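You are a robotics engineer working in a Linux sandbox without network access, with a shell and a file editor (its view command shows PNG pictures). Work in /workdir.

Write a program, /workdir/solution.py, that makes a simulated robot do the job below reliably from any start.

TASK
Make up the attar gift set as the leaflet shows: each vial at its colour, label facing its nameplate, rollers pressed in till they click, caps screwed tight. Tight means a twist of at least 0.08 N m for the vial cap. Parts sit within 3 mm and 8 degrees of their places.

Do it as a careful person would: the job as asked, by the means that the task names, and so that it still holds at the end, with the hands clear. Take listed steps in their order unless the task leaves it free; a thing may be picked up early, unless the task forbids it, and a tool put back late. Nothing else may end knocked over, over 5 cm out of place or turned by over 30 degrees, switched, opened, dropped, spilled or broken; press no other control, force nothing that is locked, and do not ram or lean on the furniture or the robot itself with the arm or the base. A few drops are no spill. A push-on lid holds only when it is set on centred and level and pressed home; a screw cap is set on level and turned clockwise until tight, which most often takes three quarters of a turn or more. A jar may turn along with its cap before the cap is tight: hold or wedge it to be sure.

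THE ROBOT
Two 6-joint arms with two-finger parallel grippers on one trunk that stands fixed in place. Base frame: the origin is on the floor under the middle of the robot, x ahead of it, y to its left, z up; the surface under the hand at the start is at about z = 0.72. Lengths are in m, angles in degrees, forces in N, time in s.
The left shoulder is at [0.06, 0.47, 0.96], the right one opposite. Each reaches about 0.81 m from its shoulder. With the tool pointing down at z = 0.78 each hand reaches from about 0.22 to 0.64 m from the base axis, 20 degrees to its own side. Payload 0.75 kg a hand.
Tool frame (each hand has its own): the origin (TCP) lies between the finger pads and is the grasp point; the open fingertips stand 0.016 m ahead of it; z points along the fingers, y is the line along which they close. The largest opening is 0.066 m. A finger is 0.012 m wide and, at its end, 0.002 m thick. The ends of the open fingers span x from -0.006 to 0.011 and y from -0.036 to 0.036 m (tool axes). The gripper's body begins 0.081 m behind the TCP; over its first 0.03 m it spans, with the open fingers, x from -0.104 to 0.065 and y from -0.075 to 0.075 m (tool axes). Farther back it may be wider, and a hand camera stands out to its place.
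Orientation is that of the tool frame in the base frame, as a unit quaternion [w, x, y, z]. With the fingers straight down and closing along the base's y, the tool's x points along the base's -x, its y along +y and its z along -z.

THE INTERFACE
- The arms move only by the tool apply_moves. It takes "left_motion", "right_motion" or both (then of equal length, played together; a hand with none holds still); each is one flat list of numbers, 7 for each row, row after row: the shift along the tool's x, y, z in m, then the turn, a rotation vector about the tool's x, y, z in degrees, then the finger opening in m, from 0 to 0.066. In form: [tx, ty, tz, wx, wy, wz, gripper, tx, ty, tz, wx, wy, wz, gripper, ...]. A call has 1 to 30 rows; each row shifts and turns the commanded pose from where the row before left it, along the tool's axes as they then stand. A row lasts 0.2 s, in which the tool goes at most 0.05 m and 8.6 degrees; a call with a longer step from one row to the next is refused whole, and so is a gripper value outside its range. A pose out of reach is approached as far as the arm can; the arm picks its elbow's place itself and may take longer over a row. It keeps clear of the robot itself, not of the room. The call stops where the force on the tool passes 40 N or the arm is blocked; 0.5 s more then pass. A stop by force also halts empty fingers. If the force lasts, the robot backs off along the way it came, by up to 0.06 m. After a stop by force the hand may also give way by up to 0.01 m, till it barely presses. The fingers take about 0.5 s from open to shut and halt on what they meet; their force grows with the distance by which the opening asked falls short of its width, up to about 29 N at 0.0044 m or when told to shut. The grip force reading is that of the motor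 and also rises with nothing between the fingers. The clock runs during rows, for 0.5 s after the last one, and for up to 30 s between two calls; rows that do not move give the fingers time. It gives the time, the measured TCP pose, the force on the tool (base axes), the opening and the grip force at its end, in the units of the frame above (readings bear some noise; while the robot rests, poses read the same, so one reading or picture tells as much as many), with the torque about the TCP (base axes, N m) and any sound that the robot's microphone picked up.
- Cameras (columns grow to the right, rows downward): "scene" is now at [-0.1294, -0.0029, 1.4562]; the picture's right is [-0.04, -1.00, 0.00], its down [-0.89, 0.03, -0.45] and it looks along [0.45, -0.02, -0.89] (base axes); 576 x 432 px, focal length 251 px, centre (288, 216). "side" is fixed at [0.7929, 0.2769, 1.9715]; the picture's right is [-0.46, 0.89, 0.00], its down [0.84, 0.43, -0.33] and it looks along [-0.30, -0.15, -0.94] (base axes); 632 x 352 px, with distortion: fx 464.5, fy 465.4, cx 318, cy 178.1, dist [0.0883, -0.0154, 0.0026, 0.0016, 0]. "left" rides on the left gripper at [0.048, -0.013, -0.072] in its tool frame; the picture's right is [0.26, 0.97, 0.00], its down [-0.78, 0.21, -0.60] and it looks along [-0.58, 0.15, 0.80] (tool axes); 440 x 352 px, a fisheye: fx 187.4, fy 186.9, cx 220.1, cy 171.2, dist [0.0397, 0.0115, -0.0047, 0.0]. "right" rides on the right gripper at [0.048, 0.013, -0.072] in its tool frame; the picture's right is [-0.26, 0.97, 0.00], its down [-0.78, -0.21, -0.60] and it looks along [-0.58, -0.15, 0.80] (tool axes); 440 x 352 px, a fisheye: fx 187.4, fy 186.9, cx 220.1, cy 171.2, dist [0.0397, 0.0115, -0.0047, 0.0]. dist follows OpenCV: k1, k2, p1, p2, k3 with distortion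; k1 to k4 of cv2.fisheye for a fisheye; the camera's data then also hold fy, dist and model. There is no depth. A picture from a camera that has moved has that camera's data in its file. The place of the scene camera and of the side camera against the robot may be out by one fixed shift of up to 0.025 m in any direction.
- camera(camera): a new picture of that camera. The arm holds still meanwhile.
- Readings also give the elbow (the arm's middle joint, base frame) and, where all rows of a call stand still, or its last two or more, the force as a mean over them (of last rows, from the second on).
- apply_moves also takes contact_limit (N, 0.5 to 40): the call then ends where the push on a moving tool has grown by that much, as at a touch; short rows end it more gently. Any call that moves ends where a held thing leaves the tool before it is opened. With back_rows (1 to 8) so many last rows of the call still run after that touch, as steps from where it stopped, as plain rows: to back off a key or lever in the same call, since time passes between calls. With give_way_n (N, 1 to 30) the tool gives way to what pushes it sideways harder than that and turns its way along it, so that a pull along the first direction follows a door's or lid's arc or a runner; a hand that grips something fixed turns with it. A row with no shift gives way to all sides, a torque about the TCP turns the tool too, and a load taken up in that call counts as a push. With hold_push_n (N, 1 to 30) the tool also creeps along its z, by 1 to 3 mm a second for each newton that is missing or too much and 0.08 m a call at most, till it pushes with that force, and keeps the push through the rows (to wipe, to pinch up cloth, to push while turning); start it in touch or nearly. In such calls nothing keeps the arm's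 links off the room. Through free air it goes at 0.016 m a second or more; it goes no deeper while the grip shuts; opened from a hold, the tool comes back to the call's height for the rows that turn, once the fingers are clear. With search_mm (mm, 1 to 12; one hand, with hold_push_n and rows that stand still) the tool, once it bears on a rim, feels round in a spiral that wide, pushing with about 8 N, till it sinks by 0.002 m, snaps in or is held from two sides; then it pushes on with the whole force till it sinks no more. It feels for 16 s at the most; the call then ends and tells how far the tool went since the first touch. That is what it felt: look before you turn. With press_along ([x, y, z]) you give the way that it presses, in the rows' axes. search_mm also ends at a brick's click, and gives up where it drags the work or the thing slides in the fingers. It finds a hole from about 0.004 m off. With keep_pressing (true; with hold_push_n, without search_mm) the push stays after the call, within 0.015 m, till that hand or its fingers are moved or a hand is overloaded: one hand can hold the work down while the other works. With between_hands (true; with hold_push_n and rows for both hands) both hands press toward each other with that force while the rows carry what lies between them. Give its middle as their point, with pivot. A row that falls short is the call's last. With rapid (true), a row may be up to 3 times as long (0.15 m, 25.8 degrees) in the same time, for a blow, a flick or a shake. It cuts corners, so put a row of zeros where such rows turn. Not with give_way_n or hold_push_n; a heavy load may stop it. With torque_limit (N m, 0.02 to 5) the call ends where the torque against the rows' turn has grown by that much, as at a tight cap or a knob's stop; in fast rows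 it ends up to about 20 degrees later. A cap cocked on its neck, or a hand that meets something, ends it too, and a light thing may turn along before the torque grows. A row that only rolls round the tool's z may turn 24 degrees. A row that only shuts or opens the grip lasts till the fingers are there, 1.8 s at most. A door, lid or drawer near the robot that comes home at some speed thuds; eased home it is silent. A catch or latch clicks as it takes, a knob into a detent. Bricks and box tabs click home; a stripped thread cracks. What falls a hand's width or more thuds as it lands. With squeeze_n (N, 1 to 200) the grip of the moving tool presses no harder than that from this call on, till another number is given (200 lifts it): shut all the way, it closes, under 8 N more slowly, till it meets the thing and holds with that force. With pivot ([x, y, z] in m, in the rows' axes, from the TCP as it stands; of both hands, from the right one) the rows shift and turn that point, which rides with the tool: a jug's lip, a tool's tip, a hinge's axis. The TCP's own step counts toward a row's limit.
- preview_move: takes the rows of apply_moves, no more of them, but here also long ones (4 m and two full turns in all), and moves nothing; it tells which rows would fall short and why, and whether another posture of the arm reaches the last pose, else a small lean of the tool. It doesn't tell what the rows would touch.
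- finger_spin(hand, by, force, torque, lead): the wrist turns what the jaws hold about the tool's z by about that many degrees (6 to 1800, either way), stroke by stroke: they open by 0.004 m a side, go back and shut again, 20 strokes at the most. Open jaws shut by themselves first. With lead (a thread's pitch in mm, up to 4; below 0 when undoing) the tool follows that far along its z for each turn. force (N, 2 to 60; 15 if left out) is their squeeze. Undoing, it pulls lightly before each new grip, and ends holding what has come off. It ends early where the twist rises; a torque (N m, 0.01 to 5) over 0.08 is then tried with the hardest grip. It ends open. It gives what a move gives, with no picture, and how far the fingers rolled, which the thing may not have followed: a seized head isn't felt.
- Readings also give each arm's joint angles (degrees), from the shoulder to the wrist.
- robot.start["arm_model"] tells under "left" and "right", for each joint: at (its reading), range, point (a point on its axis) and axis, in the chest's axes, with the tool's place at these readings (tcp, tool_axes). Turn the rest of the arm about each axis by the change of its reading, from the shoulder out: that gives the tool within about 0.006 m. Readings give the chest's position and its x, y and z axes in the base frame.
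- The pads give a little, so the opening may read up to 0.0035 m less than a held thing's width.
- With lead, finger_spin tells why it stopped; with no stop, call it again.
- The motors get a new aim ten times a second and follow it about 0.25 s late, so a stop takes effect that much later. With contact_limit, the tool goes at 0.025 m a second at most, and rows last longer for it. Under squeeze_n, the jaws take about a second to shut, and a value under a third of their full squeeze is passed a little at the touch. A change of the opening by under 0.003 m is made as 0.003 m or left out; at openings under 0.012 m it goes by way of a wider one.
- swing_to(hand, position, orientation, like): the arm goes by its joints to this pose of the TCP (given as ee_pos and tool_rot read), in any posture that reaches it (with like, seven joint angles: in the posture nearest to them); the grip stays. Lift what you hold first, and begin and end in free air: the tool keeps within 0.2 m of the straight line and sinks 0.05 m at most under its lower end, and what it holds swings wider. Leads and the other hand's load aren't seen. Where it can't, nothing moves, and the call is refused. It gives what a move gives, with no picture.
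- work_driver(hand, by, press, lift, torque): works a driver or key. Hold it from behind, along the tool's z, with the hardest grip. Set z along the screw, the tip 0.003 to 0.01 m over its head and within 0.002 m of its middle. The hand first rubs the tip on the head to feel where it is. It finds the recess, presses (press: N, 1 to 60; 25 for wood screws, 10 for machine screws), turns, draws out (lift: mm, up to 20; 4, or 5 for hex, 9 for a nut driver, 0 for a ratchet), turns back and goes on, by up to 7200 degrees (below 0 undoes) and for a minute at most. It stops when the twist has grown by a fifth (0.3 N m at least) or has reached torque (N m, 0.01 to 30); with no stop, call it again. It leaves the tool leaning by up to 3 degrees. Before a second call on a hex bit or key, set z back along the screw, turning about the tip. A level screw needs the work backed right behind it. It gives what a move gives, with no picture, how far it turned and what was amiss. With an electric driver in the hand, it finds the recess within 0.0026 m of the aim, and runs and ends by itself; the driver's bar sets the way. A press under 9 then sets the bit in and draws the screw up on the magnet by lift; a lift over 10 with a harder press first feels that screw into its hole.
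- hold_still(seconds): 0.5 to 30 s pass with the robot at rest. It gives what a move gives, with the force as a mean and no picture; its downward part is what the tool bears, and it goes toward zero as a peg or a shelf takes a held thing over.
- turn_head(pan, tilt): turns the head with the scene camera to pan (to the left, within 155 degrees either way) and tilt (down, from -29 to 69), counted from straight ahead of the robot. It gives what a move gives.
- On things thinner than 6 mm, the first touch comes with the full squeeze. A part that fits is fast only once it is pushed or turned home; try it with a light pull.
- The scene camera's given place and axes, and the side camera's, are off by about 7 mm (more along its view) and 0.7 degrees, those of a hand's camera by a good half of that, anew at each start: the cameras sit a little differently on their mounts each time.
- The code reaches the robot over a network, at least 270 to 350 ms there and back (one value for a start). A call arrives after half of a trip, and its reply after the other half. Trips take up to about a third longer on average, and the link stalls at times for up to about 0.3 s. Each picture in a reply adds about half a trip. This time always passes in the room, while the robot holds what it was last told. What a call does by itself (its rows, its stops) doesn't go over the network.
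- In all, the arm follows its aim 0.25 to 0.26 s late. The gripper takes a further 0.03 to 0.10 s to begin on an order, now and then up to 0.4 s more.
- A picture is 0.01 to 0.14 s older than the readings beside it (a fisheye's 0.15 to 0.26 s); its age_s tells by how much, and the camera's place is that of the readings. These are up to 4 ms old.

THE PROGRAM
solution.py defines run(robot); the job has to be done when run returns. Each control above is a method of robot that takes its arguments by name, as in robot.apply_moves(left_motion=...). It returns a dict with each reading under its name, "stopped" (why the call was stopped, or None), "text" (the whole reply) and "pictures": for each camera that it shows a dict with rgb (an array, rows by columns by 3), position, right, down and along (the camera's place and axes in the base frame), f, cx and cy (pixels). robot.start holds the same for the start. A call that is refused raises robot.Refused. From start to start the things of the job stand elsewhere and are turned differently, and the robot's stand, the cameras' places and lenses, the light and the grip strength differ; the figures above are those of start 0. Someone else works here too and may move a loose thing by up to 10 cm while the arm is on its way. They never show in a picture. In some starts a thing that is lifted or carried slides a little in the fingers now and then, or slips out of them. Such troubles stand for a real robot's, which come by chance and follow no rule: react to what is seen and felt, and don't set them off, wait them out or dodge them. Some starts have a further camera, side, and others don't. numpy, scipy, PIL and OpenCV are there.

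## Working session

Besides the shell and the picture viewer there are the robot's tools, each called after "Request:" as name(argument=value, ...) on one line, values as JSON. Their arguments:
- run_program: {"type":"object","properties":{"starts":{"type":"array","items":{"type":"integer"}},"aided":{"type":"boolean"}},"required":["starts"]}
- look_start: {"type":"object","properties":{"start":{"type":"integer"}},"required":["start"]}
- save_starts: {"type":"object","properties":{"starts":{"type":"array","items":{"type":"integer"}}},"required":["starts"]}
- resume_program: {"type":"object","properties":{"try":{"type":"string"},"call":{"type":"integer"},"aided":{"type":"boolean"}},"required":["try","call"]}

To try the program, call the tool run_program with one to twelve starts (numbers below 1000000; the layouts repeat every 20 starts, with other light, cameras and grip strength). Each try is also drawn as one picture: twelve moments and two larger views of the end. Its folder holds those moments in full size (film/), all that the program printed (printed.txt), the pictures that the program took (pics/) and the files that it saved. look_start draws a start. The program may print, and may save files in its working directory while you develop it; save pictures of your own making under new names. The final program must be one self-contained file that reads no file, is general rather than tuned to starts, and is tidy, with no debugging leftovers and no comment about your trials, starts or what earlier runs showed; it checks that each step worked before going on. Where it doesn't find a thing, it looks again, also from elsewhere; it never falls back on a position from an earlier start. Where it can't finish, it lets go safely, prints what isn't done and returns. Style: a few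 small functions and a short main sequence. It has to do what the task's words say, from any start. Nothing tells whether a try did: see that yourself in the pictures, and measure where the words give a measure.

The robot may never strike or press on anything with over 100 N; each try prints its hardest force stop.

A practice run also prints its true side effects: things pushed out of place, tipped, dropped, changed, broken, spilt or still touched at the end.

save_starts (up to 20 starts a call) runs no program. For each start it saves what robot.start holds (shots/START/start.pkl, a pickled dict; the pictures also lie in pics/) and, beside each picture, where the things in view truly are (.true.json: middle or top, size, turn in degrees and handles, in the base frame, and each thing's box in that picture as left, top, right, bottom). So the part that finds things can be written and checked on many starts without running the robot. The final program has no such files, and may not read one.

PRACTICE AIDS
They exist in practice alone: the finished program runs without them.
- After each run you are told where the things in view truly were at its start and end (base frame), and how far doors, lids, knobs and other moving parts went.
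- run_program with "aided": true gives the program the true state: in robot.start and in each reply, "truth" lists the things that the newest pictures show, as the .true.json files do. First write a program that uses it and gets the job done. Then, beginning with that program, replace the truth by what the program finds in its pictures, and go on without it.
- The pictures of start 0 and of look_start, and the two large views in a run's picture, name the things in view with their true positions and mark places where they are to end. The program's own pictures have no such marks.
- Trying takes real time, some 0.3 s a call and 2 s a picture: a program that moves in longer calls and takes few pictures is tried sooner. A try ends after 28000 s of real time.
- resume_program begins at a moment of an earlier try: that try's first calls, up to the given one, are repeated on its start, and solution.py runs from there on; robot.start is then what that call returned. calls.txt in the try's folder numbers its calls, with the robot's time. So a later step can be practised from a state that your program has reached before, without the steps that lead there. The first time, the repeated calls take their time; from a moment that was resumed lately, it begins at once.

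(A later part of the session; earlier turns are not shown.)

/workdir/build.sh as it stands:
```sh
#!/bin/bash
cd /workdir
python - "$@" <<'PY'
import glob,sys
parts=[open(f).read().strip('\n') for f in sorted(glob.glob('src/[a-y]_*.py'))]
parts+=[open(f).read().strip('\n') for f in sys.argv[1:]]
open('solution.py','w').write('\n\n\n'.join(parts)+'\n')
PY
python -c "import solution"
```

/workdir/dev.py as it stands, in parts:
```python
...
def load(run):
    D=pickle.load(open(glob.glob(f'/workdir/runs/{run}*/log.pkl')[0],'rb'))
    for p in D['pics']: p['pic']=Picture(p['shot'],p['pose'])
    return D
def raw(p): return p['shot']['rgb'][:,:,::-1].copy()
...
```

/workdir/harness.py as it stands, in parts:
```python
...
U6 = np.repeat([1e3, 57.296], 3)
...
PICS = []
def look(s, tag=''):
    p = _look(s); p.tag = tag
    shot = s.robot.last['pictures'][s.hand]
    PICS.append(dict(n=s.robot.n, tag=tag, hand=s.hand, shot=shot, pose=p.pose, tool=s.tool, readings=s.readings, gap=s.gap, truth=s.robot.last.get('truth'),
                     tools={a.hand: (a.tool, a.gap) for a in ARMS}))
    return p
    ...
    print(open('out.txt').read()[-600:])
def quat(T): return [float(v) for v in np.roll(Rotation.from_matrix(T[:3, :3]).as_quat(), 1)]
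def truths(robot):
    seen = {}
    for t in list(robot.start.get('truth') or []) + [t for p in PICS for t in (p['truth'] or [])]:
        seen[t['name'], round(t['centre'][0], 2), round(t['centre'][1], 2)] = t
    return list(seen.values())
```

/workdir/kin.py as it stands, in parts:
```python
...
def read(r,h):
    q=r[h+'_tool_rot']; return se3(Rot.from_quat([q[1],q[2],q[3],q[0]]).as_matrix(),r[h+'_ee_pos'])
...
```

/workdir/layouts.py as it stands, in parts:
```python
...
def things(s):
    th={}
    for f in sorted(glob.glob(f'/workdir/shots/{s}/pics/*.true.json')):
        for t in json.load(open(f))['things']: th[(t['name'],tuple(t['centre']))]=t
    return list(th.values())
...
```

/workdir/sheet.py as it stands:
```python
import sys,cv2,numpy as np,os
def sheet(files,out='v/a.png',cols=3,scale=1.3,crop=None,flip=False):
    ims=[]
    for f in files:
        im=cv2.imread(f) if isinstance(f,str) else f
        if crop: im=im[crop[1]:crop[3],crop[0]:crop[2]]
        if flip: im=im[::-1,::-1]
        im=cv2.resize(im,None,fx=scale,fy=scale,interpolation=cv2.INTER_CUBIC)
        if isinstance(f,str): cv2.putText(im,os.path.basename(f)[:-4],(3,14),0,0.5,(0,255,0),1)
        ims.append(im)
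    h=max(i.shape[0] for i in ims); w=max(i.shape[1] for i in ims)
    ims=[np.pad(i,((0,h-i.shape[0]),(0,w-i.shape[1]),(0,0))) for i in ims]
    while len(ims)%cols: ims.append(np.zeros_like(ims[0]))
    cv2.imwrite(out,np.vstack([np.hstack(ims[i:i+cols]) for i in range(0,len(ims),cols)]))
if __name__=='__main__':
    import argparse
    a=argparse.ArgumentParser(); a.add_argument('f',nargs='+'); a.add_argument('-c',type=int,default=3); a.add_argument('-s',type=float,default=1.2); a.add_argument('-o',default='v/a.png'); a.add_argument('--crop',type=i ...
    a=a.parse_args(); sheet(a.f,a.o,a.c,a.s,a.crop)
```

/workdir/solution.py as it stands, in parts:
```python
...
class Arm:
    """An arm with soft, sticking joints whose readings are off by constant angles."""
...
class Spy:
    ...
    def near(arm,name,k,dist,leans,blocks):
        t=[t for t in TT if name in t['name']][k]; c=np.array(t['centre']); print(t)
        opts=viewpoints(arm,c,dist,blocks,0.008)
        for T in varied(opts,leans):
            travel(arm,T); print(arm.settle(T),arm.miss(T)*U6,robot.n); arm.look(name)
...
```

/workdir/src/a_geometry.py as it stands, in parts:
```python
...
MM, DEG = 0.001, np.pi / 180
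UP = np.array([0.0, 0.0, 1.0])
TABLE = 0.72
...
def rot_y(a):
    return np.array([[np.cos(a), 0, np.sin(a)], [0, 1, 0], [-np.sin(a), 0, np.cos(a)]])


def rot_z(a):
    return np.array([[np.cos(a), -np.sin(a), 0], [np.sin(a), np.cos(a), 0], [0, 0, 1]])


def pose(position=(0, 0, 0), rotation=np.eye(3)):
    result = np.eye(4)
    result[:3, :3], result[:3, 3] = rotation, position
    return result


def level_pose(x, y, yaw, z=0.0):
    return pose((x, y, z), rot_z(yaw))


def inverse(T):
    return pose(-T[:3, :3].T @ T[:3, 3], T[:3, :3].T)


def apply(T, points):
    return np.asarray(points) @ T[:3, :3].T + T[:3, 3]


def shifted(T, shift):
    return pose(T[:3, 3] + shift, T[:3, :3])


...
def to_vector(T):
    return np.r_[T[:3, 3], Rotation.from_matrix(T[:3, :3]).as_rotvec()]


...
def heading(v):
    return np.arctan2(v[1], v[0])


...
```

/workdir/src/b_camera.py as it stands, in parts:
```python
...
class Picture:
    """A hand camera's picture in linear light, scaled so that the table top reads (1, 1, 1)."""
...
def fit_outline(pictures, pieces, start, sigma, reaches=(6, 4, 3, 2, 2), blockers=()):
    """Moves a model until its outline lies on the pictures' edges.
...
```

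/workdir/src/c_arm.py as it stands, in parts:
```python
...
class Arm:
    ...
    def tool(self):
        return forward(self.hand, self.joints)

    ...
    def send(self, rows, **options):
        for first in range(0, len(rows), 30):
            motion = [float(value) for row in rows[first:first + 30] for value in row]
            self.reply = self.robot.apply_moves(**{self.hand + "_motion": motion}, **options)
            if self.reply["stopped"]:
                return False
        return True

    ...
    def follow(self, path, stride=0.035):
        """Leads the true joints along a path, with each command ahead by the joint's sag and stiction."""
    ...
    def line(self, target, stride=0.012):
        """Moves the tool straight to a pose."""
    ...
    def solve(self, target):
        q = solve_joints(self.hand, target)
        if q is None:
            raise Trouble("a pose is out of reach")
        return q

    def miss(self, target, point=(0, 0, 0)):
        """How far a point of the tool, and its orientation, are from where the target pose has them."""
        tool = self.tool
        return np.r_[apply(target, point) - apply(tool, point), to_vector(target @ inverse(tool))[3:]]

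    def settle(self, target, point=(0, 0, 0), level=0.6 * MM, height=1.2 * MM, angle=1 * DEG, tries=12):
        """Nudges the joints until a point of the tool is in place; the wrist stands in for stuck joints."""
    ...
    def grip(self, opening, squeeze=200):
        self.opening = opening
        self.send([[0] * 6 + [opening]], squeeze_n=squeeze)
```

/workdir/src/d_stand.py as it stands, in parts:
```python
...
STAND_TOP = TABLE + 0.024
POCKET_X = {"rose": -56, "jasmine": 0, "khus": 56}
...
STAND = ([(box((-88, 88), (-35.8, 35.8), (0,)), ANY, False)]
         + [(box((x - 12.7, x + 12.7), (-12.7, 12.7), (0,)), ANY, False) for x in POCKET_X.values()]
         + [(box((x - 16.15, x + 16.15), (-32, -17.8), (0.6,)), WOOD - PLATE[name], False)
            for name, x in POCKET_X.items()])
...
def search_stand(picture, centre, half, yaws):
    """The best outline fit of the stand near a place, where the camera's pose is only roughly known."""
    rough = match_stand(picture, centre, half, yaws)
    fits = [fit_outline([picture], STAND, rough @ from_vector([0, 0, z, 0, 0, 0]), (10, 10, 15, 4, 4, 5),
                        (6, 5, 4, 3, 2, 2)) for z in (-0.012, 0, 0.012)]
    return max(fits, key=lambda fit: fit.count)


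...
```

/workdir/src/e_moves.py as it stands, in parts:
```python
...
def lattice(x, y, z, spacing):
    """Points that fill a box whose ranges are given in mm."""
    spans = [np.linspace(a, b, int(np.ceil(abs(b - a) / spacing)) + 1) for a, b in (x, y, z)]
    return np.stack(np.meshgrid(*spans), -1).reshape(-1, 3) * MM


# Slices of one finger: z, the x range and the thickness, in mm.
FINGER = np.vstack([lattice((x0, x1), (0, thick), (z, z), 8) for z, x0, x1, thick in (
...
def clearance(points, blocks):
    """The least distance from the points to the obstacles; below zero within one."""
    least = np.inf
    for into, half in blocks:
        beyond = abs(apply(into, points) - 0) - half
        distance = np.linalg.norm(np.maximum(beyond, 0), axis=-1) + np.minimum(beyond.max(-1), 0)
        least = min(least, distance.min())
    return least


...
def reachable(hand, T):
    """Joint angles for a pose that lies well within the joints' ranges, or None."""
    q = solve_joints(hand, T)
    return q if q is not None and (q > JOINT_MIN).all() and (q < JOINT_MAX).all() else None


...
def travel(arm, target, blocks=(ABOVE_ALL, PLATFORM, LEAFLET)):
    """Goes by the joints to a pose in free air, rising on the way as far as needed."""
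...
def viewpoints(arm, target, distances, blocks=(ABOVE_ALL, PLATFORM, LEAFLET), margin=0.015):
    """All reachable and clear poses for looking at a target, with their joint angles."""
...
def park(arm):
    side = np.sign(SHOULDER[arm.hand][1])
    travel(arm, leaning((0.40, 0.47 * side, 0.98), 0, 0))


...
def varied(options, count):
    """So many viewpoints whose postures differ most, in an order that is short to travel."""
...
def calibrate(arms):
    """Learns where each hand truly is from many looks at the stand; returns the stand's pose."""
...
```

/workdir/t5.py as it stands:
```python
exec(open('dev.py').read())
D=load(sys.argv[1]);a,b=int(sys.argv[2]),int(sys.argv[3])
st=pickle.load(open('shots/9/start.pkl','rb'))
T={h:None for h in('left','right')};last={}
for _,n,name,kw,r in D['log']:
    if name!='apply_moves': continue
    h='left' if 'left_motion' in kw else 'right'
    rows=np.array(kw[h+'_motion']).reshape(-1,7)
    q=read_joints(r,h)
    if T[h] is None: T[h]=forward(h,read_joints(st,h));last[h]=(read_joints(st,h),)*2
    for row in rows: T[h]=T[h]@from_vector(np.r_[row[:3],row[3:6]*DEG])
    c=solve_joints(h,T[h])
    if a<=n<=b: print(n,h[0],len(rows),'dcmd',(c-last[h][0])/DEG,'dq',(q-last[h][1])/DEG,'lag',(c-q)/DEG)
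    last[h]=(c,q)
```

View /workdir/v/a.png

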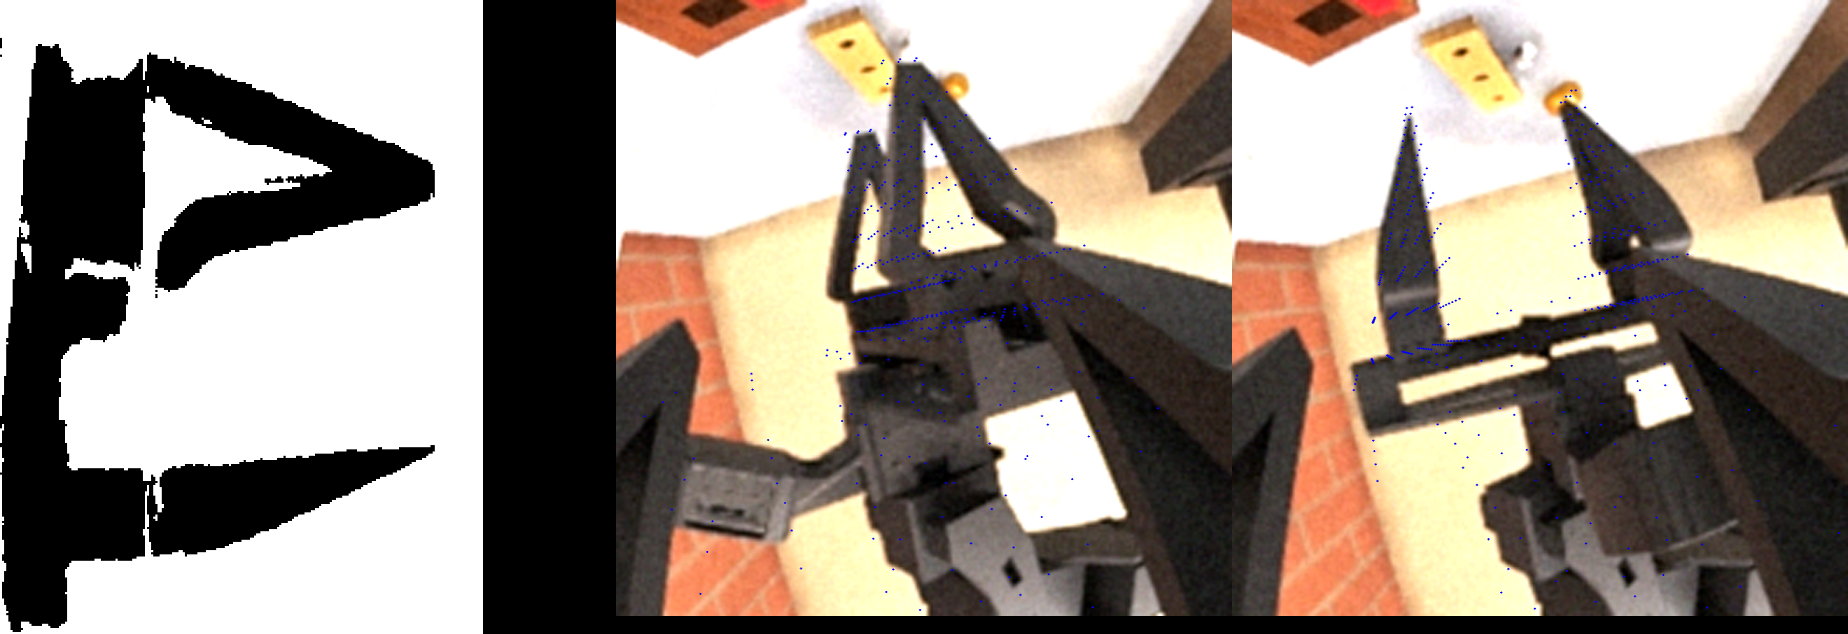

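```bash
cd /workdir && python - <<'EOF'
s=open('src/e_moves.py').read()
i=s.index("# Slices of one finger");j=s.index("PALM =")
s=s[:i]+'''# Slices of one finger: z, the x range and the y range, in mm.
FINGER = np.vstack([lattice((x0, x1), (y0, y1), (z, z), 7) for z, x0, x1, y0, y1 in (
    (16, -3, 8, 0, 2), (12, -4, 9, 0, 3), (6, -5, 10, 0, 5.5), (0, -7, 12, 1, 8), (-8, -11, 14, 1, 12),
    (-18, -15, 16, 2, 16), (-30, -20, 19, 4, 22), (-42, -25, 24, 5, 25), (-54, -27, 38, 5, 27), (-68, -27, 42, 5, 28))])
'''+s[j:]
s=s.replace("abs(apply(into, points) - 0)","abs(apply(into, points))")
open('src/e_moves.py','w').write(s)
from layouts import things
for st in (4,14,7):
    print(st)
    for t in things(st): print('  ',t['name'],t['centre'],t['yaw'],t['tilt'])
s=open('harness.py').read()
s=s.replace("def quat(T)",'''def start_key(robot): return tuple(np.round(np.r_[robot.start['left_ee_pos'], robot.start['right_ee_pos']], 4))
def quat(T)''')
open('harness.py','w').write(s)
EOF
cat > exp.py <<'EOF'
def st(arm,tag,target=None):
    r=arm.reply;h=arm.hand
    print(tag,'n',arm.robot.n,'t',r['t'],'p',arm.tool[:3,3]*1e3,'miss',None if target is None else arm.miss(target)*U6,'gap',arm.gap,'gf',r[h+'_finger_force'],'F',r[h+'_contact_force'],'M',r[h+'_wrist_torque'],'lag',(arm.command-arm.readings)/DEG,'sag',arm.sag/DEG)
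def resync(arm): arm.command=arm.readings+arm.sag
def truth_now(arm,fix,name,near=None,tag=''):
    arm.look(tag); c=[t for t in PICS[-1]['truth'] if name in t['name']]
    if near is not None: c.sort(key=lambda t:np.linalg.norm(np.array(t['centre'][:2])-near[:2]))
    print('   truth',tag,c[:1] and (c[0]['name'],c[0]['centre'],c[0]['yaw'],c[0]['tilt'],c[0]['foot_top_z']))
    return c[0] if c else None
def goto(arm,T,tag,**k):
    arm.line(T);ok=arm.settle(T,**k);st(arm,tag+' '+str(ok),T)
def main(robot):
    try: print(open('/workdir/build.sh').read()[:20])
    except Exception as e: print('no read',e)
    arms=[Arm(robot,h) for h in('left','right')]; L,R=arms
    stand,views=calibrate(arms)
    print('stand',to_vector(stand)*U6,np.array([v.error for v in views]),'calls',robot.n)
    for a in arms: print(a.offset/DEG,a.mount_error*U6)
    TT=truths(robot)
    t=[t for t in TT if 'stand' in t['name']][0]
    fix=stand@inverse(level_pose(*t['centre'][:2],t['yaw']*DEG,STAND_TOP))
    print(to_vector(fix)*U6)
    # move the stand
    best=None
    for X in (-28,28):
        for flip in (0,np.pi):
            G=pose((X*MM,0,0.004),rot_z(np.pi/2+flip)@rot_y(np.pi))
            for turn in (-45,45):
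                goal=level_pose(0.315,-0.0,heading(stand[:,0])+turn*DEG,STAND_TOP)
                qs=[reachable('left',shifted(S@G,h*UP)) for S in(stand,goal) for h in(0,.05)]
                if all(q is not None for q in qs):
                    cost=abs(np.cos(heading(goal[:,0])))*3+max(abs(q[5]) for q in qs)
                    if best is None or cost<best[0]: best=cost,G,goal
    _,G,goal=best
    L.opening=0.044;travel(L,shifted(stand@G,.08*UP));goto(L,shifted(stand@G,.025*UP),'above stand');L.look('above')
    goto(L,stand@G,'in pockets');L.look('in')
    L.grip(0);st(L,'gripped')
    goto(L,shifted(stand@G,.03*UP),'lifted',tries=2);truth_now(L,fix,'stand',tag='lifted')
    L.line(shifted(goal@G,.03*UP));st(L,'moved');truth_now(L,fix,'stand',tag='moved')
    goto(L,goal@G,'down',tries=3);L.grip(0.044);L.line(shifted(L.tool,.06*UP));truth_now(L,fix,'stand',tag='left')
    park(L)
    # a vial
    T=varied(viewpoints(R,goal[:3,3],(0.17,)),1)[0];travel(R,T)
    f=search_stand(R.look('stand'),goal[:3,3],.03,heading(goal[:,0])+np.arange(-10,11,2)*DEG)
    f=fit_outline([Picture(PICS[-1]['shot'],PICS[-1]['pose'])],STAND,level_pose(*f.pose[:2,3],heading(f.pose[:,0]),STAND_TOP),(3,3,.5,.2,.2,3))
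    stand=level_pose(*f.pose[:2,3],heading(f.pose[:,0]),STAND_TOP);print('stand now',to_vector(stand)*U6,f.score)
    for k,name in enumerate(('khus','rose','jasmine')):
        t=[t for t in TT if name in t['name']][0]
        V=fix@level_pose(*t['centre'][:2],t['yaw']*DEG,TABLE);P=stand@pose((POCKET_X[name]*MM,0,0))
        best=None
        for face in range(4):
          for lean in (0,15,-15,30):
            G=pose((0,0,0.046),rot_z(face*np.pi/2)@rot_y(np.pi-lean*DEG))@pose((-.002,0,0))
            qs=[reachable('right',shifted(S@G,h*UP)) for S,h in((V,0),(V,.06),(P,-.02),(P,.03))]
            if all(q is not None for q in qs):
                cost=max(abs(q[5]) for q in qs)+abs(lean)/10+abs(qs[0][5]-qs[3][5])
                if best is None or cost<best[0]: best=cost,G
        if best is None: print('no grasp',name);continue
        G=best[1];R.opening=0.05
        travel(R,shifted(V@G,.06*UP));R.settle(shifted(V@G,.06*UP),tries=2)
        t=truth_now(R,fix,name,tag='above vial');V=fix@level_pose(*t['centre'][:2],t['yaw']*DEG,TABLE)
        goto(R,V@G,'at vial');R.look('at vial');R.grip(0);st(R,'gripped');truth_now(R,fix,name,tag='gripped')
        G=inverse(V)@R.tool;G0=best[1];G=G0@pose(to_vector(inverse(G0)@G)[:3]*[1,0,1])
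        R.line(shifted(V@G,.07*UP));truth_now(R,fix,name,tag='lifted')
        R.follow([R.solve(shifted(P@G,.046*UP))],.02)
        err=np.array([(0,0,0),(.0015,0,0),(.0015,-.002,0)][k]);P=P@pose(err)
        goto(R,shifted(P@G,.004*UP),'over pocket');truth_now(R,fix,name,tag='over pocket')
        if k<2:
            for d in (-.004,-.012,-.02,-.028):
                R.follow([R.solve(shifted(P@G,d*UP))],.006);sag=R.sag.copy();st(R,'down%g'%d,shifted(P@G,d*UP))
                if R.miss(shifted(P@G,d*UP))[2]<-.004: break
        else:
            R.send([[0]*6+[0]]*3,hold_push_n=6,search_mm=4,press_along=[float(v) for v in -R.tool[2,:3]]);print(R.reply['text']);resync(R);st(R,'searched',P@G)
        truth_now(R,fix,name,tag='inserted')
        R.grip(0.04);st(R,'released');R.line(shifted(R.tool,.05*UP));st(R,'up');truth_now(R,fix,name,tag='left vial');truth_now(R,fix,'stand',tag='left vial')
    park(R)
EOF
./build.sh harness.py exp.py
```

```text
4
   attar gift stand [0.418, 0.071, 0.732] 106.0 0
   rose attar vial [0.495, -0.154, 0.75] -127.0 0
   jasmine attar vial [0.521, -0.228, 0.75] -134.0 0
   khus attar vial [0.426, -0.205, 0.75] -69.0 0
   roller plug [0.613, 0.187, 0.727] 75.0 90
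   vial cap [0.56, 0.116, 0.731] -116.0 90
   roller plug [0.579, 0.233, 0.727] 65.0 90
   vial cap [0.288, 0.205, 0.731] -103.0 90
   roller plug [0.266, 0.145, 0.727] 78.0 90
   vial cap [0.379, 0.225, 0.731] -125.0 90
14
   attar gift stand [0.387, 0.004, 0.732] 127.0 0
   rose attar vial [0.469, -0.292, 0.75] 138.0 0
   jasmine attar vial [0.343, -0.163, 0.75] -25.0 0
   khus attar vial [0.35, -0.258, 0.75] 105.0 0
   roller plug [0.303, 0.159, 0.727] 158.0 90
   vial cap [0.431, 0.14, 0.731] -178.0 90
   roller plug [0.629, 0.086, 0.727] 4.0 90
   vial cap [0.365, 0.173, 0.731] 11.0 90
   roller plug [0.552, 0.26, 0.727] 147.0 90
   vial cap [0.326, 0.232, 0.731] -71.0 90
7
   attar gift stand [0.403, -0.008, 0.732] -180.0 0
   rose attar vial [0.477, -0.293, 0.75] 173.0 0
   jasmine attar vial [0.384, -0.173, 0.75] -121.0 0
   khus attar vial [0.26, -0.127, 0.75] -56.0 0
   roller plug [0.517, 0.098, 0.727] 145.0 90
   vial cap [0.321, 0.139, 0.731] 136.0 90
   roller plug [0.602, 0.213, 0.727] -107.0 90
   vial cap [0.357, 0.078, 0.731] -29.0 90
   roller plug [0.282, -0.001, 0.727] -122.0 90
   vial cap [0.342, 0.284, 0.731] -42.0 90
```

Request:
run_program(starts=[4,14], aided=true)

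```text
start 4: the program ran to its end; ended at 178 s after 82 calls; force stops 0; side effects: none; picture: runs/007_start4/film.png
truly, at the start (base frame, m): attar gift stand middle [0.418, 0.071, 0.732], turned 106.0 degrees; rose attar vial middle [0.495, -0.154, 0.75], turned -127.0 degrees; jasmine attar vial middle [0.521, -0.228, 0.75], turned -134.0 degrees; khus attar vial middle [0.426, -0.205, 0.75], turned -69.0 degrees; roller plug middle [0.613, 0.187, 0.727], turned 75.0 degrees; vial cap middle [0.56, 0.116, 0.731], turned -116.0 degrees; roller plug middle [0.579, 0.233, 0.727], turned 65.0 degrees; vial cap middle [0.288, 0.205, 0.731], turned -103.0 degrees; roller plug middle [0.266, 0.145, 0.727], turned 78.0 degrees; vial cap middle [0.379, 0.225, 0.731], turned -125.0 degrees
truly, at the end (base frame, m): attar gift stand middle [0.314, -0.006, 0.732], turned 61.0 degrees; rose attar vial middle [0.495, -0.154, 0.75], turned -127.0 degrees; jasmine attar vial middle [0.521, -0.228, 0.75], turned -134.0 degrees; khus attar vial middle [0.426, -0.205, 0.75], turned -69.0 degrees; roller plug middle [0.613, 0.187, 0.727], turned 75.0 degrees; vial cap middle [0.56, 0.116, 0.731], turned -116.0 degrees; vial cap middle [0.288, 0.205, 0.731], turned -103.0 degrees; roller plug middle [0.266, 0.145, 0.727], turned 78.0 degrees; vial cap middle [0.379, 0.225, 0.731], turned -125.0 degrees; new dial middle [0.49, -0.49, 0.727], turned -90.0 degrees; knurled dome nut middle [0.42, -0.74, 0.784], turned -90.0 degrees; minute hand middle [0.439, -0.74, 0.774], turned -90.0 degrees; hour hand middle [0.432, -0.74, 0.765], turned -90.0 degrees; knurled ring nut middle [0.42, -0.74, 0.757], turned -90.0 degrees; stained dial middle [0.42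, -0.74, 0.757], turned -90.0 degrees; onyx clock case middle [0.414, -0.74, 0.752], turned -90.0 degrees
solution.py:639: RuntimeWarning: Mean of empty slice.
  chosen = [int(np.argmin(np.linalg.norm(features - features.mean(0), axis=1)))]
  ret = ret.dtype.type(ret / rcount)
      ~~~~~~^^^^^^^^^^^^^^^^^^^^^^^^^^^^^^^^^^^^
  File "solution.py", line 639, in varied
    chosen = [int(np.argmin(np.linalg.norm(features - features.mean(0), axis=1)))]
                            ~~~~~~~~~~~~~~^^^^^^^^^^^^^^^^^^^^^^^^^^^^^^^^^^^^^
    return sqrt(add.reduce(s, axis=axis, keepdims=keepdims))
                ~~~~~~~~~~^^^^^^^^^^^^^^^^^^^^^^^^^^^^^^^^^
numpy.exceptions.AxisError: axis 1 is out of bounds for array of dimension 1

start 14: the program ran to its end; ended at 157 s after 71 calls; force stops 0; side effects: none; picture: runs/007_start14/film.png
truly, at the start (base frame, m): attar gift stand middle [0.387, 0.004, 0.732], turned 127.0 degrees; rose attar vial middle [0.469, -0.292, 0.75], turned 138.0 degrees; jasmine attar vial middle [0.343, -0.163, 0.75], turned -25.0 degrees; khus attar vial middle [0.35, -0.258, 0.75], turned 105.0 degrees; roller plug middle [0.303, 0.159, 0.727], turned 158.0 degrees; vial cap middle [0.431, 0.14, 0.731], turned -178.0 degrees; roller plug middle [0.629, 0.086, 0.727], turned 4.0 degrees; vial cap middle [0.365, 0.173, 0.731], turned 11.0 degrees; roller plug middle [0.552, 0.26, 0.727], turned 147.0 degrees; vial cap middle [0.326, 0.232, 0.731], turned -71.0 degrees
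truly, at the end (base frame, m): attar gift stand middle [0.316, 0.001, 0.732], turned 82.0 degrees; rose attar vial middle [0.469, -0.292, 0.75], turned 138.0 degrees; jasmine attar vial middle [0.343, -0.163, 0.75], turned -25.0 degrees; khus attar vial middle [0.35, -0.258, 0.75], turned 105.0 degrees; roller plug middle [0.303, 0.159, 0.727], turned 158.0 degrees; vial cap middle [0.431, 0.14, 0.731], turned -178.0 degrees; roller plug middle [0.629, 0.086, 0.727], turned 4.0 degrees; vial cap middle [0.365, 0.173, 0.731], turned 11.0 degrees; roller plug middle [0.552, 0.26, 0.727], turned 147.0 degrees; vial cap middle [0.326, 0.232, 0.731], turned -71.0 degrees; new dial middle [0.49, -0.49, 0.727], turned -90.0 degrees; knurled dome nut middle [0.42, -0.74, 0.784], turned -90.0 degrees; minute hand middle [0.44, -0.74, 0.774], turned -90.0 degrees; hour hand middle [0.432, -0.74, 0.765], turned -90.0 degrees; knurled ring nut middle [0.42, -0.74, 0.757], turned -90.0 degrees; stained dial middle [0.42, -0.74, 0.757], turned -90.0 degrees
solution.py:639: RuntimeWarning: Mean of empty slice.
  chosen = [int(np.argmin(np.linalg.norm(features - features.mean(0), axis=1)))]
  ret = ret.dtype.type(ret / rcount)
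      ~~~~~~^^^^^^^^^^^^^^^^^^^^^^^^^^^^^^^^^^^^
  File "solution.py", line 639, in varied
    chosen = [int(np.argmin(np.linalg.norm(features - features.mean(0), axis=1)))]
                            ~~~~~~~~~~~~~~^^^^^^^^^^^^^^^^^^^^^^^^^^^^^^^^^^^^^
    return sqrt(add.reduce(s, axis=axis, keepdims=keepdims))
                ~~~~~~~~~~^^^^^^^^^^^^^^^^^^^^^^^^^^^^^^^^^
numpy.exceptions.AxisError: axis 1 is out of bounds for array of dimension 1
```

```bash
cd /workdir; head -30 runs/007_start4/out.txt; head -30 runs/007_start14/out.txt; tail -5 runs/007_start4/calls.txt; wc -l solution.py
```

```text
#!/bin/bash
cd /work
stand [419.53  75.52 744.     0.     0.   107.32] [1.85 0.42 1.25 2.63 1.38 5.93 1.4  1.49 1.19 2.6  2.6  1.7  1.39 1.19 1.37 1.4  4.1  2.02] calls 46
[-0.19  0.27 -0.41  2.18  1.2  -0.74] [-1.95 -2.43 -0.77 -0.09  0.15  0.09]
[ 0.89 -0.14  0.32 -0.91 -2.79  1.54] [-0.6  -3.05  1.02 -0.03  0.14  0.23]
[ 3.28 -5.11  0.    0.    0.    1.32]
above stand True n 52 t 136.9 p [411.22 101.68 772.05] miss [-0.02  0.57  0.95  0.08 -0.19 -0.16] gap 0.044 gf 0.1 F [-1.6, 0.9, -0.6] M [-0.07, -0.13, -0.04] lag [-0.04 -0.61  0.13 -0.12  0.   -0.01] sag [-0.03 -0.59  0.13 -0.29 -0.27  0.09]
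in pockets False n 66 t 151.4 p [413.63  99.66 749.47] miss [-2.44  2.59 -1.47  0.6   0.19  0.19] gap 0.044 gf 0.0 F [3.8, -4.3, -1.2] M [0.15, 0.03, 0.0] lag [-0.02 -0.72  0.77 -0.23 -0.31 -0.09] sag [-0.03 -0.68  0.26 -0.23 -0.25  0.02]
gripped n 68 t 153.2 p [413.07 100.27 748.66] miss None gap 0.0301 gf 32.9 F [1.2, -1.6, -0.2] M [0.21, -0.16, 0.0] lag [-0.05 -0.72  0.58 -0.14 -0.2  -0.18] sag [-0.03 -0.68  0.26 -0.23 -0.25  0.02]
lifted False n 71 t 157.0 p [410.44 101.66 777.61] miss [ 0.76  0.59  0.39 -0.07 -0.07 -0.1 ] gap 0.0301 gf 32.7 F [5.1, -5.4, -5.8] M [0.13, 0.14, 0.01] lag [ 0.23 -1.92  0.29 -0.23 -0.52  0.1 ] sag [ 0.02 -1.15  0.29 -0.21 -0.33 -0.01]
   truth lifted ('attar gift stand', [0.416, 0.069, 0.756], 106.0, 2, [0.742, 0.77])
moved n 73 t 161.7 p [328.76  25.56 779.64] miss None gap 0.0301 gf 33.3 F [-4.5, 7.3, -0.8] M [-0.06, -0.11, 0.01] lag [-0.11 -0.3   0.14 -0.59 -0.56  0.32] sag [ 0.03 -1.07  0.41 -0.39 -0.68  0.14]
   truth moved ('attar gift stand', [0.313, -0.003, 0.759], 61.0, 2, [0.745, 0.773])
down False n 78 t 167.4 p [330.07  23.42 752.6 ] miss [-2.06  1.37 -4.6   0.25  0.24 -0.21] gap 0.0301 gf 33.3 F [-1.6, 4.8, 9.5] M [-0.06, 0.01, 0.04] lag [-0.29  0.85  0.5  -0.62 -0.06  0.43] sag [-0.08 -0.14  0.41 -0.62 -0.26  0.43]
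   truth left ('attar gift stand', [0.314, -0.006, 0.732], 61.0, 0, [0.72, 0.744])
Traceback (most recent call last):
  File "solution.py", line 701, in run
    try: main(Spy(robot))
         ~~~~^^^^^^^^^^^^
  File "solution.py", line 756, in main
    T=varied(viewpoints(R,goal[:3,3],(0.17,)),1)[0];travel(R,T)
      ~~~~~~^^^^^^^^^^^^^^^^^^^^^^^^^^^^^^^^^^^^
  File "solution.py", line 639, in varied
    chosen = [int(np.argmin(np.linalg.norm(features - features.mean(0), axis=1)))]
                            ~~~~~~~~~~~~~~^^^^^^^^^^^^^^^^^^^^^^^^^^^^^^^^^^^^^
numpy.exceptions.AxisError: axis 1 is out of bounds for array of dimension 1
#!/bin/bash
cd /work
stand [384.74   3.99 744.     0.     0.   126.76] [ 2.68  1.55  0.52  3.12  1.48  2.33  1.24  2.15  1.68  0.81  1.79  1.21  2.03 10.11  1.63  1.11  1.96  6.33] calls 44
[-0.31 -0.31  0.5   0.49 -0.48 -2.  ] [ 0.46 -1.24  5.44 -0.11 -0.03 -0.19]
[-0.97 -0.01 -0.09  1.89  1.77 -1.16] [ 1.97  2.51  4.76 -0.29  0.11 -0.04]
[-2.27  1.6   0.    0.    0.   -0.24]
above stand True n 49 t 125.9 p [368.09  26.96 773.58] miss [-0.1  -0.54 -0.58 -0.49 -0.34  0.06] gap 0.0441 gf 0.0 F [-2.1, 3.0, -0.5] M [-0.22, -0.06, 0.01] lag [ 0.02 -0.34  0.26 -0.16  0.02  0.13] sag [ 0.06 -0.35  0.21 -0.31 -0.08  0.14]
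in pockets True n 55 t 132.9 p [367.95  26.84 748.18] miss [ 0.04 -0.42 -0.18 -0.35 -0.25  0.16] gap 0.0441 gf 0.1 F [-0.1, 0.0, -1.5] M [-0.2, -0.09, -0.01] lag [ 0.06 -0.85  0.5  -0.24 -0.35  0.15] sag [ 0.05 -0.85  0.5  -0.34 -0.49  0.14]
gripped n 57 t 134.7 p [368.03  26.85 748.19] miss None gap 0.0302 gf 33.4 F [4.7, -6.1, 0.0] M [0.23, 0.11, -0.01] lag [ 0.05 -0.85  0.51 -0.24 -0.34  0.14] sag [ 0.05 -0.85  0.5  -0.34 -0.49  0.14]
lifted False n 60 t 138.7 p [367.91  26.23 778.89] miss [ 0.07  0.18 -0.89  0.42  0.17  0.12] gap 0.0302 gf 33.1 F [7.6, -10.9, -5.8] M [0.21, 0.13, -0.01] lag [ 0.06 -1.71  0.13 -0.32  0.03  0.12] sag [ 0.05 -1.06  0.35 -0.34 -0.27  0.12]
   truth lifted ('attar gift stand', [0.386, 0.004, 0.763], 127.0, 1, [0.75, 0.776])
moved n 62 t 142.0 p [318.44  27.89 776.78] miss None gap 0.0302 gf 33.0 F [5.6, -9.7, -5.8] M [0.24, 0.05, -0.04] lag [-0.06 -1.76  0.29 -0.33 -0.    0.26] sag [ 0.08 -1.02  0.06 -0.34  0.1   0.12]
   truth moved ('attar gift stand', [0.316, 0.0, 0.761], 82.0, 1, [0.748, 0.774])
down False n 67 t 147.5 p [318.5   28.02 748.65] miss [ 0.52 -0.31 -0.65 -0.37 -0.   -0.06] gap 0.0302 gf 32.5 F [-1.1, 2.2, -2.0] M [-0.01, 0.01, 0.08] lag [ 0.01 -0.7   0.16 -0.07 -0.58  0.13] sag [ 0.02 -0.7   0.16 -0.28 -0.3   0.14]
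   truth left ('attar gift stand', [0.316, 0.001, 0.732], 82.0, 0, [0.72, 0.744])
Traceback (most recent call last):
  File "solution.py", line 701, in run
    try: main(Spy(robot))
         ~~~~^^^^^^^^^^^^
  File "solution.py", line 756, in main
    T=varied(viewpoints(R,goal[:3,3],(0.17,)),1)[0];travel(R,T)
      ~~~~~~^^^^^^^^^^^^^^^^^^^^^^^^^^^^^^^^^^^^
  File "solution.py", line 639, in varied
    chosen = [int(np.argmin(np.linalg.norm(features - features.mean(0), axis=1)))]
                            ~~~~~~~~~~~~~~^^^^^^^^^^^^^^^^^^^^^^^^^^^^^^^^^^^^^
numpy.exceptions.AxisError: axis 1 is out of bounds for array of dimension 1
78 167.4 s apply_moves
79 169.5 s apply_moves
80 172.5 s apply_moves
81 172.8 s camera
82 177.4 s apply_moves
789 solution.py
```

```bash
cd /workdir && sed -i "s#^st=pickle.load.*#st=pickle.load(open('shots/%d/start.pkl'%int(glob.glob('runs/'+sys.argv[1]+'*')[0].split('start')[1]),'rb'))#" t5.py && python t5.py 007_start4 49 70; ls -la --time-style=full-iso runs/007_start4 runs/007_start14 runs/007_start4/pics | cut -c 30- | awk '{print $3,$5}' | tr '\n' ';'
```

```text
49 l 1 dcmd [-0.13 -1.56 -0.35 -0.67  0.64  0.51] dq [ 0.06  0.01 -0.01 -0.67  0.49  0.3 ] lag [-0.03 -1.37  0.14 -0.53 -0.38  0.38]
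50 l 1 dcmd [-0.18 -0.05 -0.01  0.2  -0.52 -0.29] dq [ 0.01 -0.05  0.03 -0.09 -0.36  0.01] lag [-0.22 -1.37  0.1  -0.24 -0.54  0.08]
51 l 1 dcmd [-0.12  0.78  0.03  0.36  0.15  0.01] dq [-0.16  0.02 -0.02  0.27 -0.32 -0.11] lag [-0.19 -0.62  0.14 -0.15 -0.07  0.2 ]
52 l 1 dcmd [ 0.16  0.02 -0.02 -0.17  0.27 -0.11] dq [ 0.01  0.02 -0.   -0.19  0.19  0.1 ] lag [-0.04 -0.61  0.13 -0.12  0.   -0.01]
54 l 3 dcmd [-0.02  3.36  0.53  0.21 -3.37  0.11] dq [ 0.01  2.43  0.38  0.11 -3.32  0.11] lag [-0.07  0.32  0.28 -0.03 -0.04 -0.01]
55 l 1 dcmd [ 0.04 -0.83 -0.23 -0.21  0.51  0.1 ] dq [-0.   -0.03  0.01  0.09  0.51 -0.01] lag [-0.02 -0.48  0.05 -0.33 -0.04  0.1 ]
56 l 1 dcmd [-0.    0.84  0.01 -0.14 -0.6  -0.01] dq [ 0.01  0.01 -0.   -0.2  -0.61  0.29] lag [-0.04  0.35  0.05 -0.27 -0.04 -0.2 ]
57 l 1 dcmd [ 0.01  0.06 -0.    0.09  0.56  0.22] dq [ 0.05  0.31  0.01 -0.01  0.6   0.01] lag [-0.08  0.1   0.05 -0.16 -0.08  0.01]
58 l 1 dcmd [ 0.05 -1.6   0.01 -0.01 -0.55  0.01] dq [-0.04 -0.   -0.06  0.23 -0.17 -0.1 ] lag [ 0.01 -1.5   0.11 -0.4  -0.45  0.11]
59 l 1 dcmd [-0.04 -0.08 -0.06 -0.15  0.26 -0.1 ] dq [ 0.03 -0.02 -0.13  0.01  0.09  0.  ] lag [-0.06 -1.56  0.19 -0.56 -0.28  0.02]
60 l 1 dcmd [ 0.03  0.83 -0.13 -0.18  0.09  0.  ] dq [ 0.   -0.01  0.   -0.33 -0.2  -0.09] lag [-0.03 -0.72  0.05 -0.41  0.    0.11]
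61 l 1 dcmd [ 0.   -0.01  0.    0.13  0.17 -0.09] dq [-0.01  0.   -0.01 -0.   -0.01 -0.  ] lag [-0.02 -0.73  0.06 -0.29  0.18  0.02]
62 l 1 dcmd [-0.01  0.   -0.01 -0.    0.1  -0.  ] dq [-0.01  0.02 -0.29 -0.11  0.59  0.09] lag [-0.02 -0.75  0.34 -0.18 -0.31 -0.08]
63 l 1 dcmd [-0.01  0.02 -0.29  0.23  0.3   0.09] dq [ 0.02 -0.01 -0.1  -0.    0.1   0.09] lag [-0.05 -0.73  0.16  0.05 -0.11 -0.07]
64 l 1 dcmd [ 0.02  0.85 -0.1   0.02  0.09  0.09] dq [ 0.    0.01  0.    0.22  0.01 -0.09] lag [-0.03  0.11  0.05 -0.14 -0.03  0.11]
65 l 1 dcmd [ 0.   -0.8   0.   -0.35  0.13 -0.09] dq [ 0.01 -0.05  0.01 -0.12  0.43  0.08] lag [-0.04 -0.63  0.04 -0.37 -0.32 -0.06]
66 l 1 dcmd [ 0.01 -0.05  0.61  0.14 -1.03  0.08] dq [-0.01  0.04 -0.12  0.   -1.04  0.1 ] lag [-0.02 -0.72  0.77 -0.23 -0.31 -0.09]
68 l 1 dcmd [0. 0. 0. 0. 0. 0.] dq [ 0.03  0.    0.18 -0.1  -0.1   0.1 ] lag [-0.05 -0.72  0.58 -0.14 -0.2  -0.18]
69 l 5 dcmd [-0.27 -4.17  0.28  0.49  3.78 -0.53] dq [-0.02 -2.89  0.24  0.4   3.42 -0.39] lag [-0.29 -2.    0.62 -0.04  0.16 -0.32]
70 l 1 dcmd [-0.04 -0.25 -0.33 -0.17  0.19  0.25] dq [-0.21 -0.2  -0.02  0.01  0.69 -0.29] lag [-0.13 -2.05  0.31 -0.22 -0.34  0.21]
 ; ;02:51:18.243539193 .;02:49:09.143533748 ..;00:00:00.000000000 calls.txt;02:51:18.235539192 film;00:00:00.000000000 film.png;02:51:06.439821046 log.pkl;02:51:06.435538695 out.txt;02:51:03.844116839 pics;02:51:06.439821046 printed.txt;02:49:08.802467825 solution.py; ; ; ;02:51:30.847539724 .;02:49:09.143533748 ..;00:00:00.000000000 calls.txt;02:51:30.835539724 film;00:00:00.000000000 film.png;02:51:19.239539235 log.pkl;02:51:19.231539234 out.txt;02:51:16.437391006 pics;02:51:19.239539235 printed.txt;02:49:09.150325364 solution.py; ; ; ;02:51:16.437391006 .;02:51:30.847539724 ..;00:00:00.000000000 000_left.json;00:00:00.000000000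 000_left.png;00:00:00.000000000 000_right.json;00:00:00.000000000 000_right.png;00:00:00.000000000 000_scene.json;00:00:00.000000000 000_scene.png;00:00:00.000000000 000_side.json;00:00:00.000000000 000_side.png;00:00:00.000000000 005_left.json;00:00:00.000000000 005_left.png;00:00:00.000000000 008_left.json;00:00:00.000000000 008_left.png;00:00:00.000000000 011_left.json;00:00:00.000000000 011_left.png;00:00:00.000000000 014_left.json;00:00:00.000000000 014_left.png;00:00:00.000000000 017_left.json;00:00:00.000000000 017_left.png;00:00:00.000000000 020_left.json;00:00:00.000000000 020_left.png;00:00:00.000000000 022_left.json;00:00:00.000000000 022_left.png;00:00:00.000000000 025_left.json;00:00:00.000000000 025_left.png;00:00:00.000000000 027_left.json;00:00:00.000000000 027_left.png;00:00:00.000000000 030_left.json;00:00:00.000000000 030_left.png;00:00:00.000000000 034_right.json;00:00:00.000000000 034_right.png;00:00:00.000000000 037_right.json;00:00:00.000000000 037_right.png;00:00:00.000000000 040_right.json;00:00:00.000000000 040_right.png;00:00:00.000000000 042_right.json;00:00:00.000000000 042_right.png;00:00:00.000000000 045_right.json;00:00:00.000000000 045_right.png;00:00:00.000000000 048_right.json;00:00:00.000000000 048_right.png;00:00:00.000000000 050_right.json;00:00:00.000000000 050_right.png;00:00:00.000000000 053_right.json;00:00:00.000000000 053_right.png;00:00:00.000000000 056_right.json;00:00:00.000000000 056_right.png;00:00:00.000000000 059_right.json;00:00:00.000000000 059_right.png;00:00:00.000000000 061_right.json;00:00:00.000000000 061_right.png;00:00:00.000000000 071_left.json;00:00:00.000000000 071_left.png;00:00:00.000000000 087_left.json;00:00:00.000000000 087_left.png;00:00:00.000000000 093_left.json;00:00:00.000000000 093_left.png;00:00:00.000000000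 095_left.json;00:00:00.000000000 095_left.png;00:00:00.000000000 103_left.json;00:00:00.000000000 103_left.png;
```

```bash
cd /workdir && cat > t4.py <<'EOF'
exec(open('dev.py').read())
D=load(sys.argv[1]);P=D['pics']
Q=[p for p in P if p['tag']][int(sys.argv[2]):int(sys.argv[3])]
ims=[]
for p in Q:
    im=raw(p);cv2.putText(im,'%d %s'%(p['n'],p['tag']),(3,14),0,.5,(0,255,0),1);ims.append(im)
sheet(ims,'v/a.png',int(sys.argv[4]) if len(sys.argv)>4 else 3,float(sys.argv[5]) if len(sys.argv)>5 else 1.1)
EOF
cp t4.py tags.py; python tags.py 007_start4 0 6
```

```text
(no output)
```

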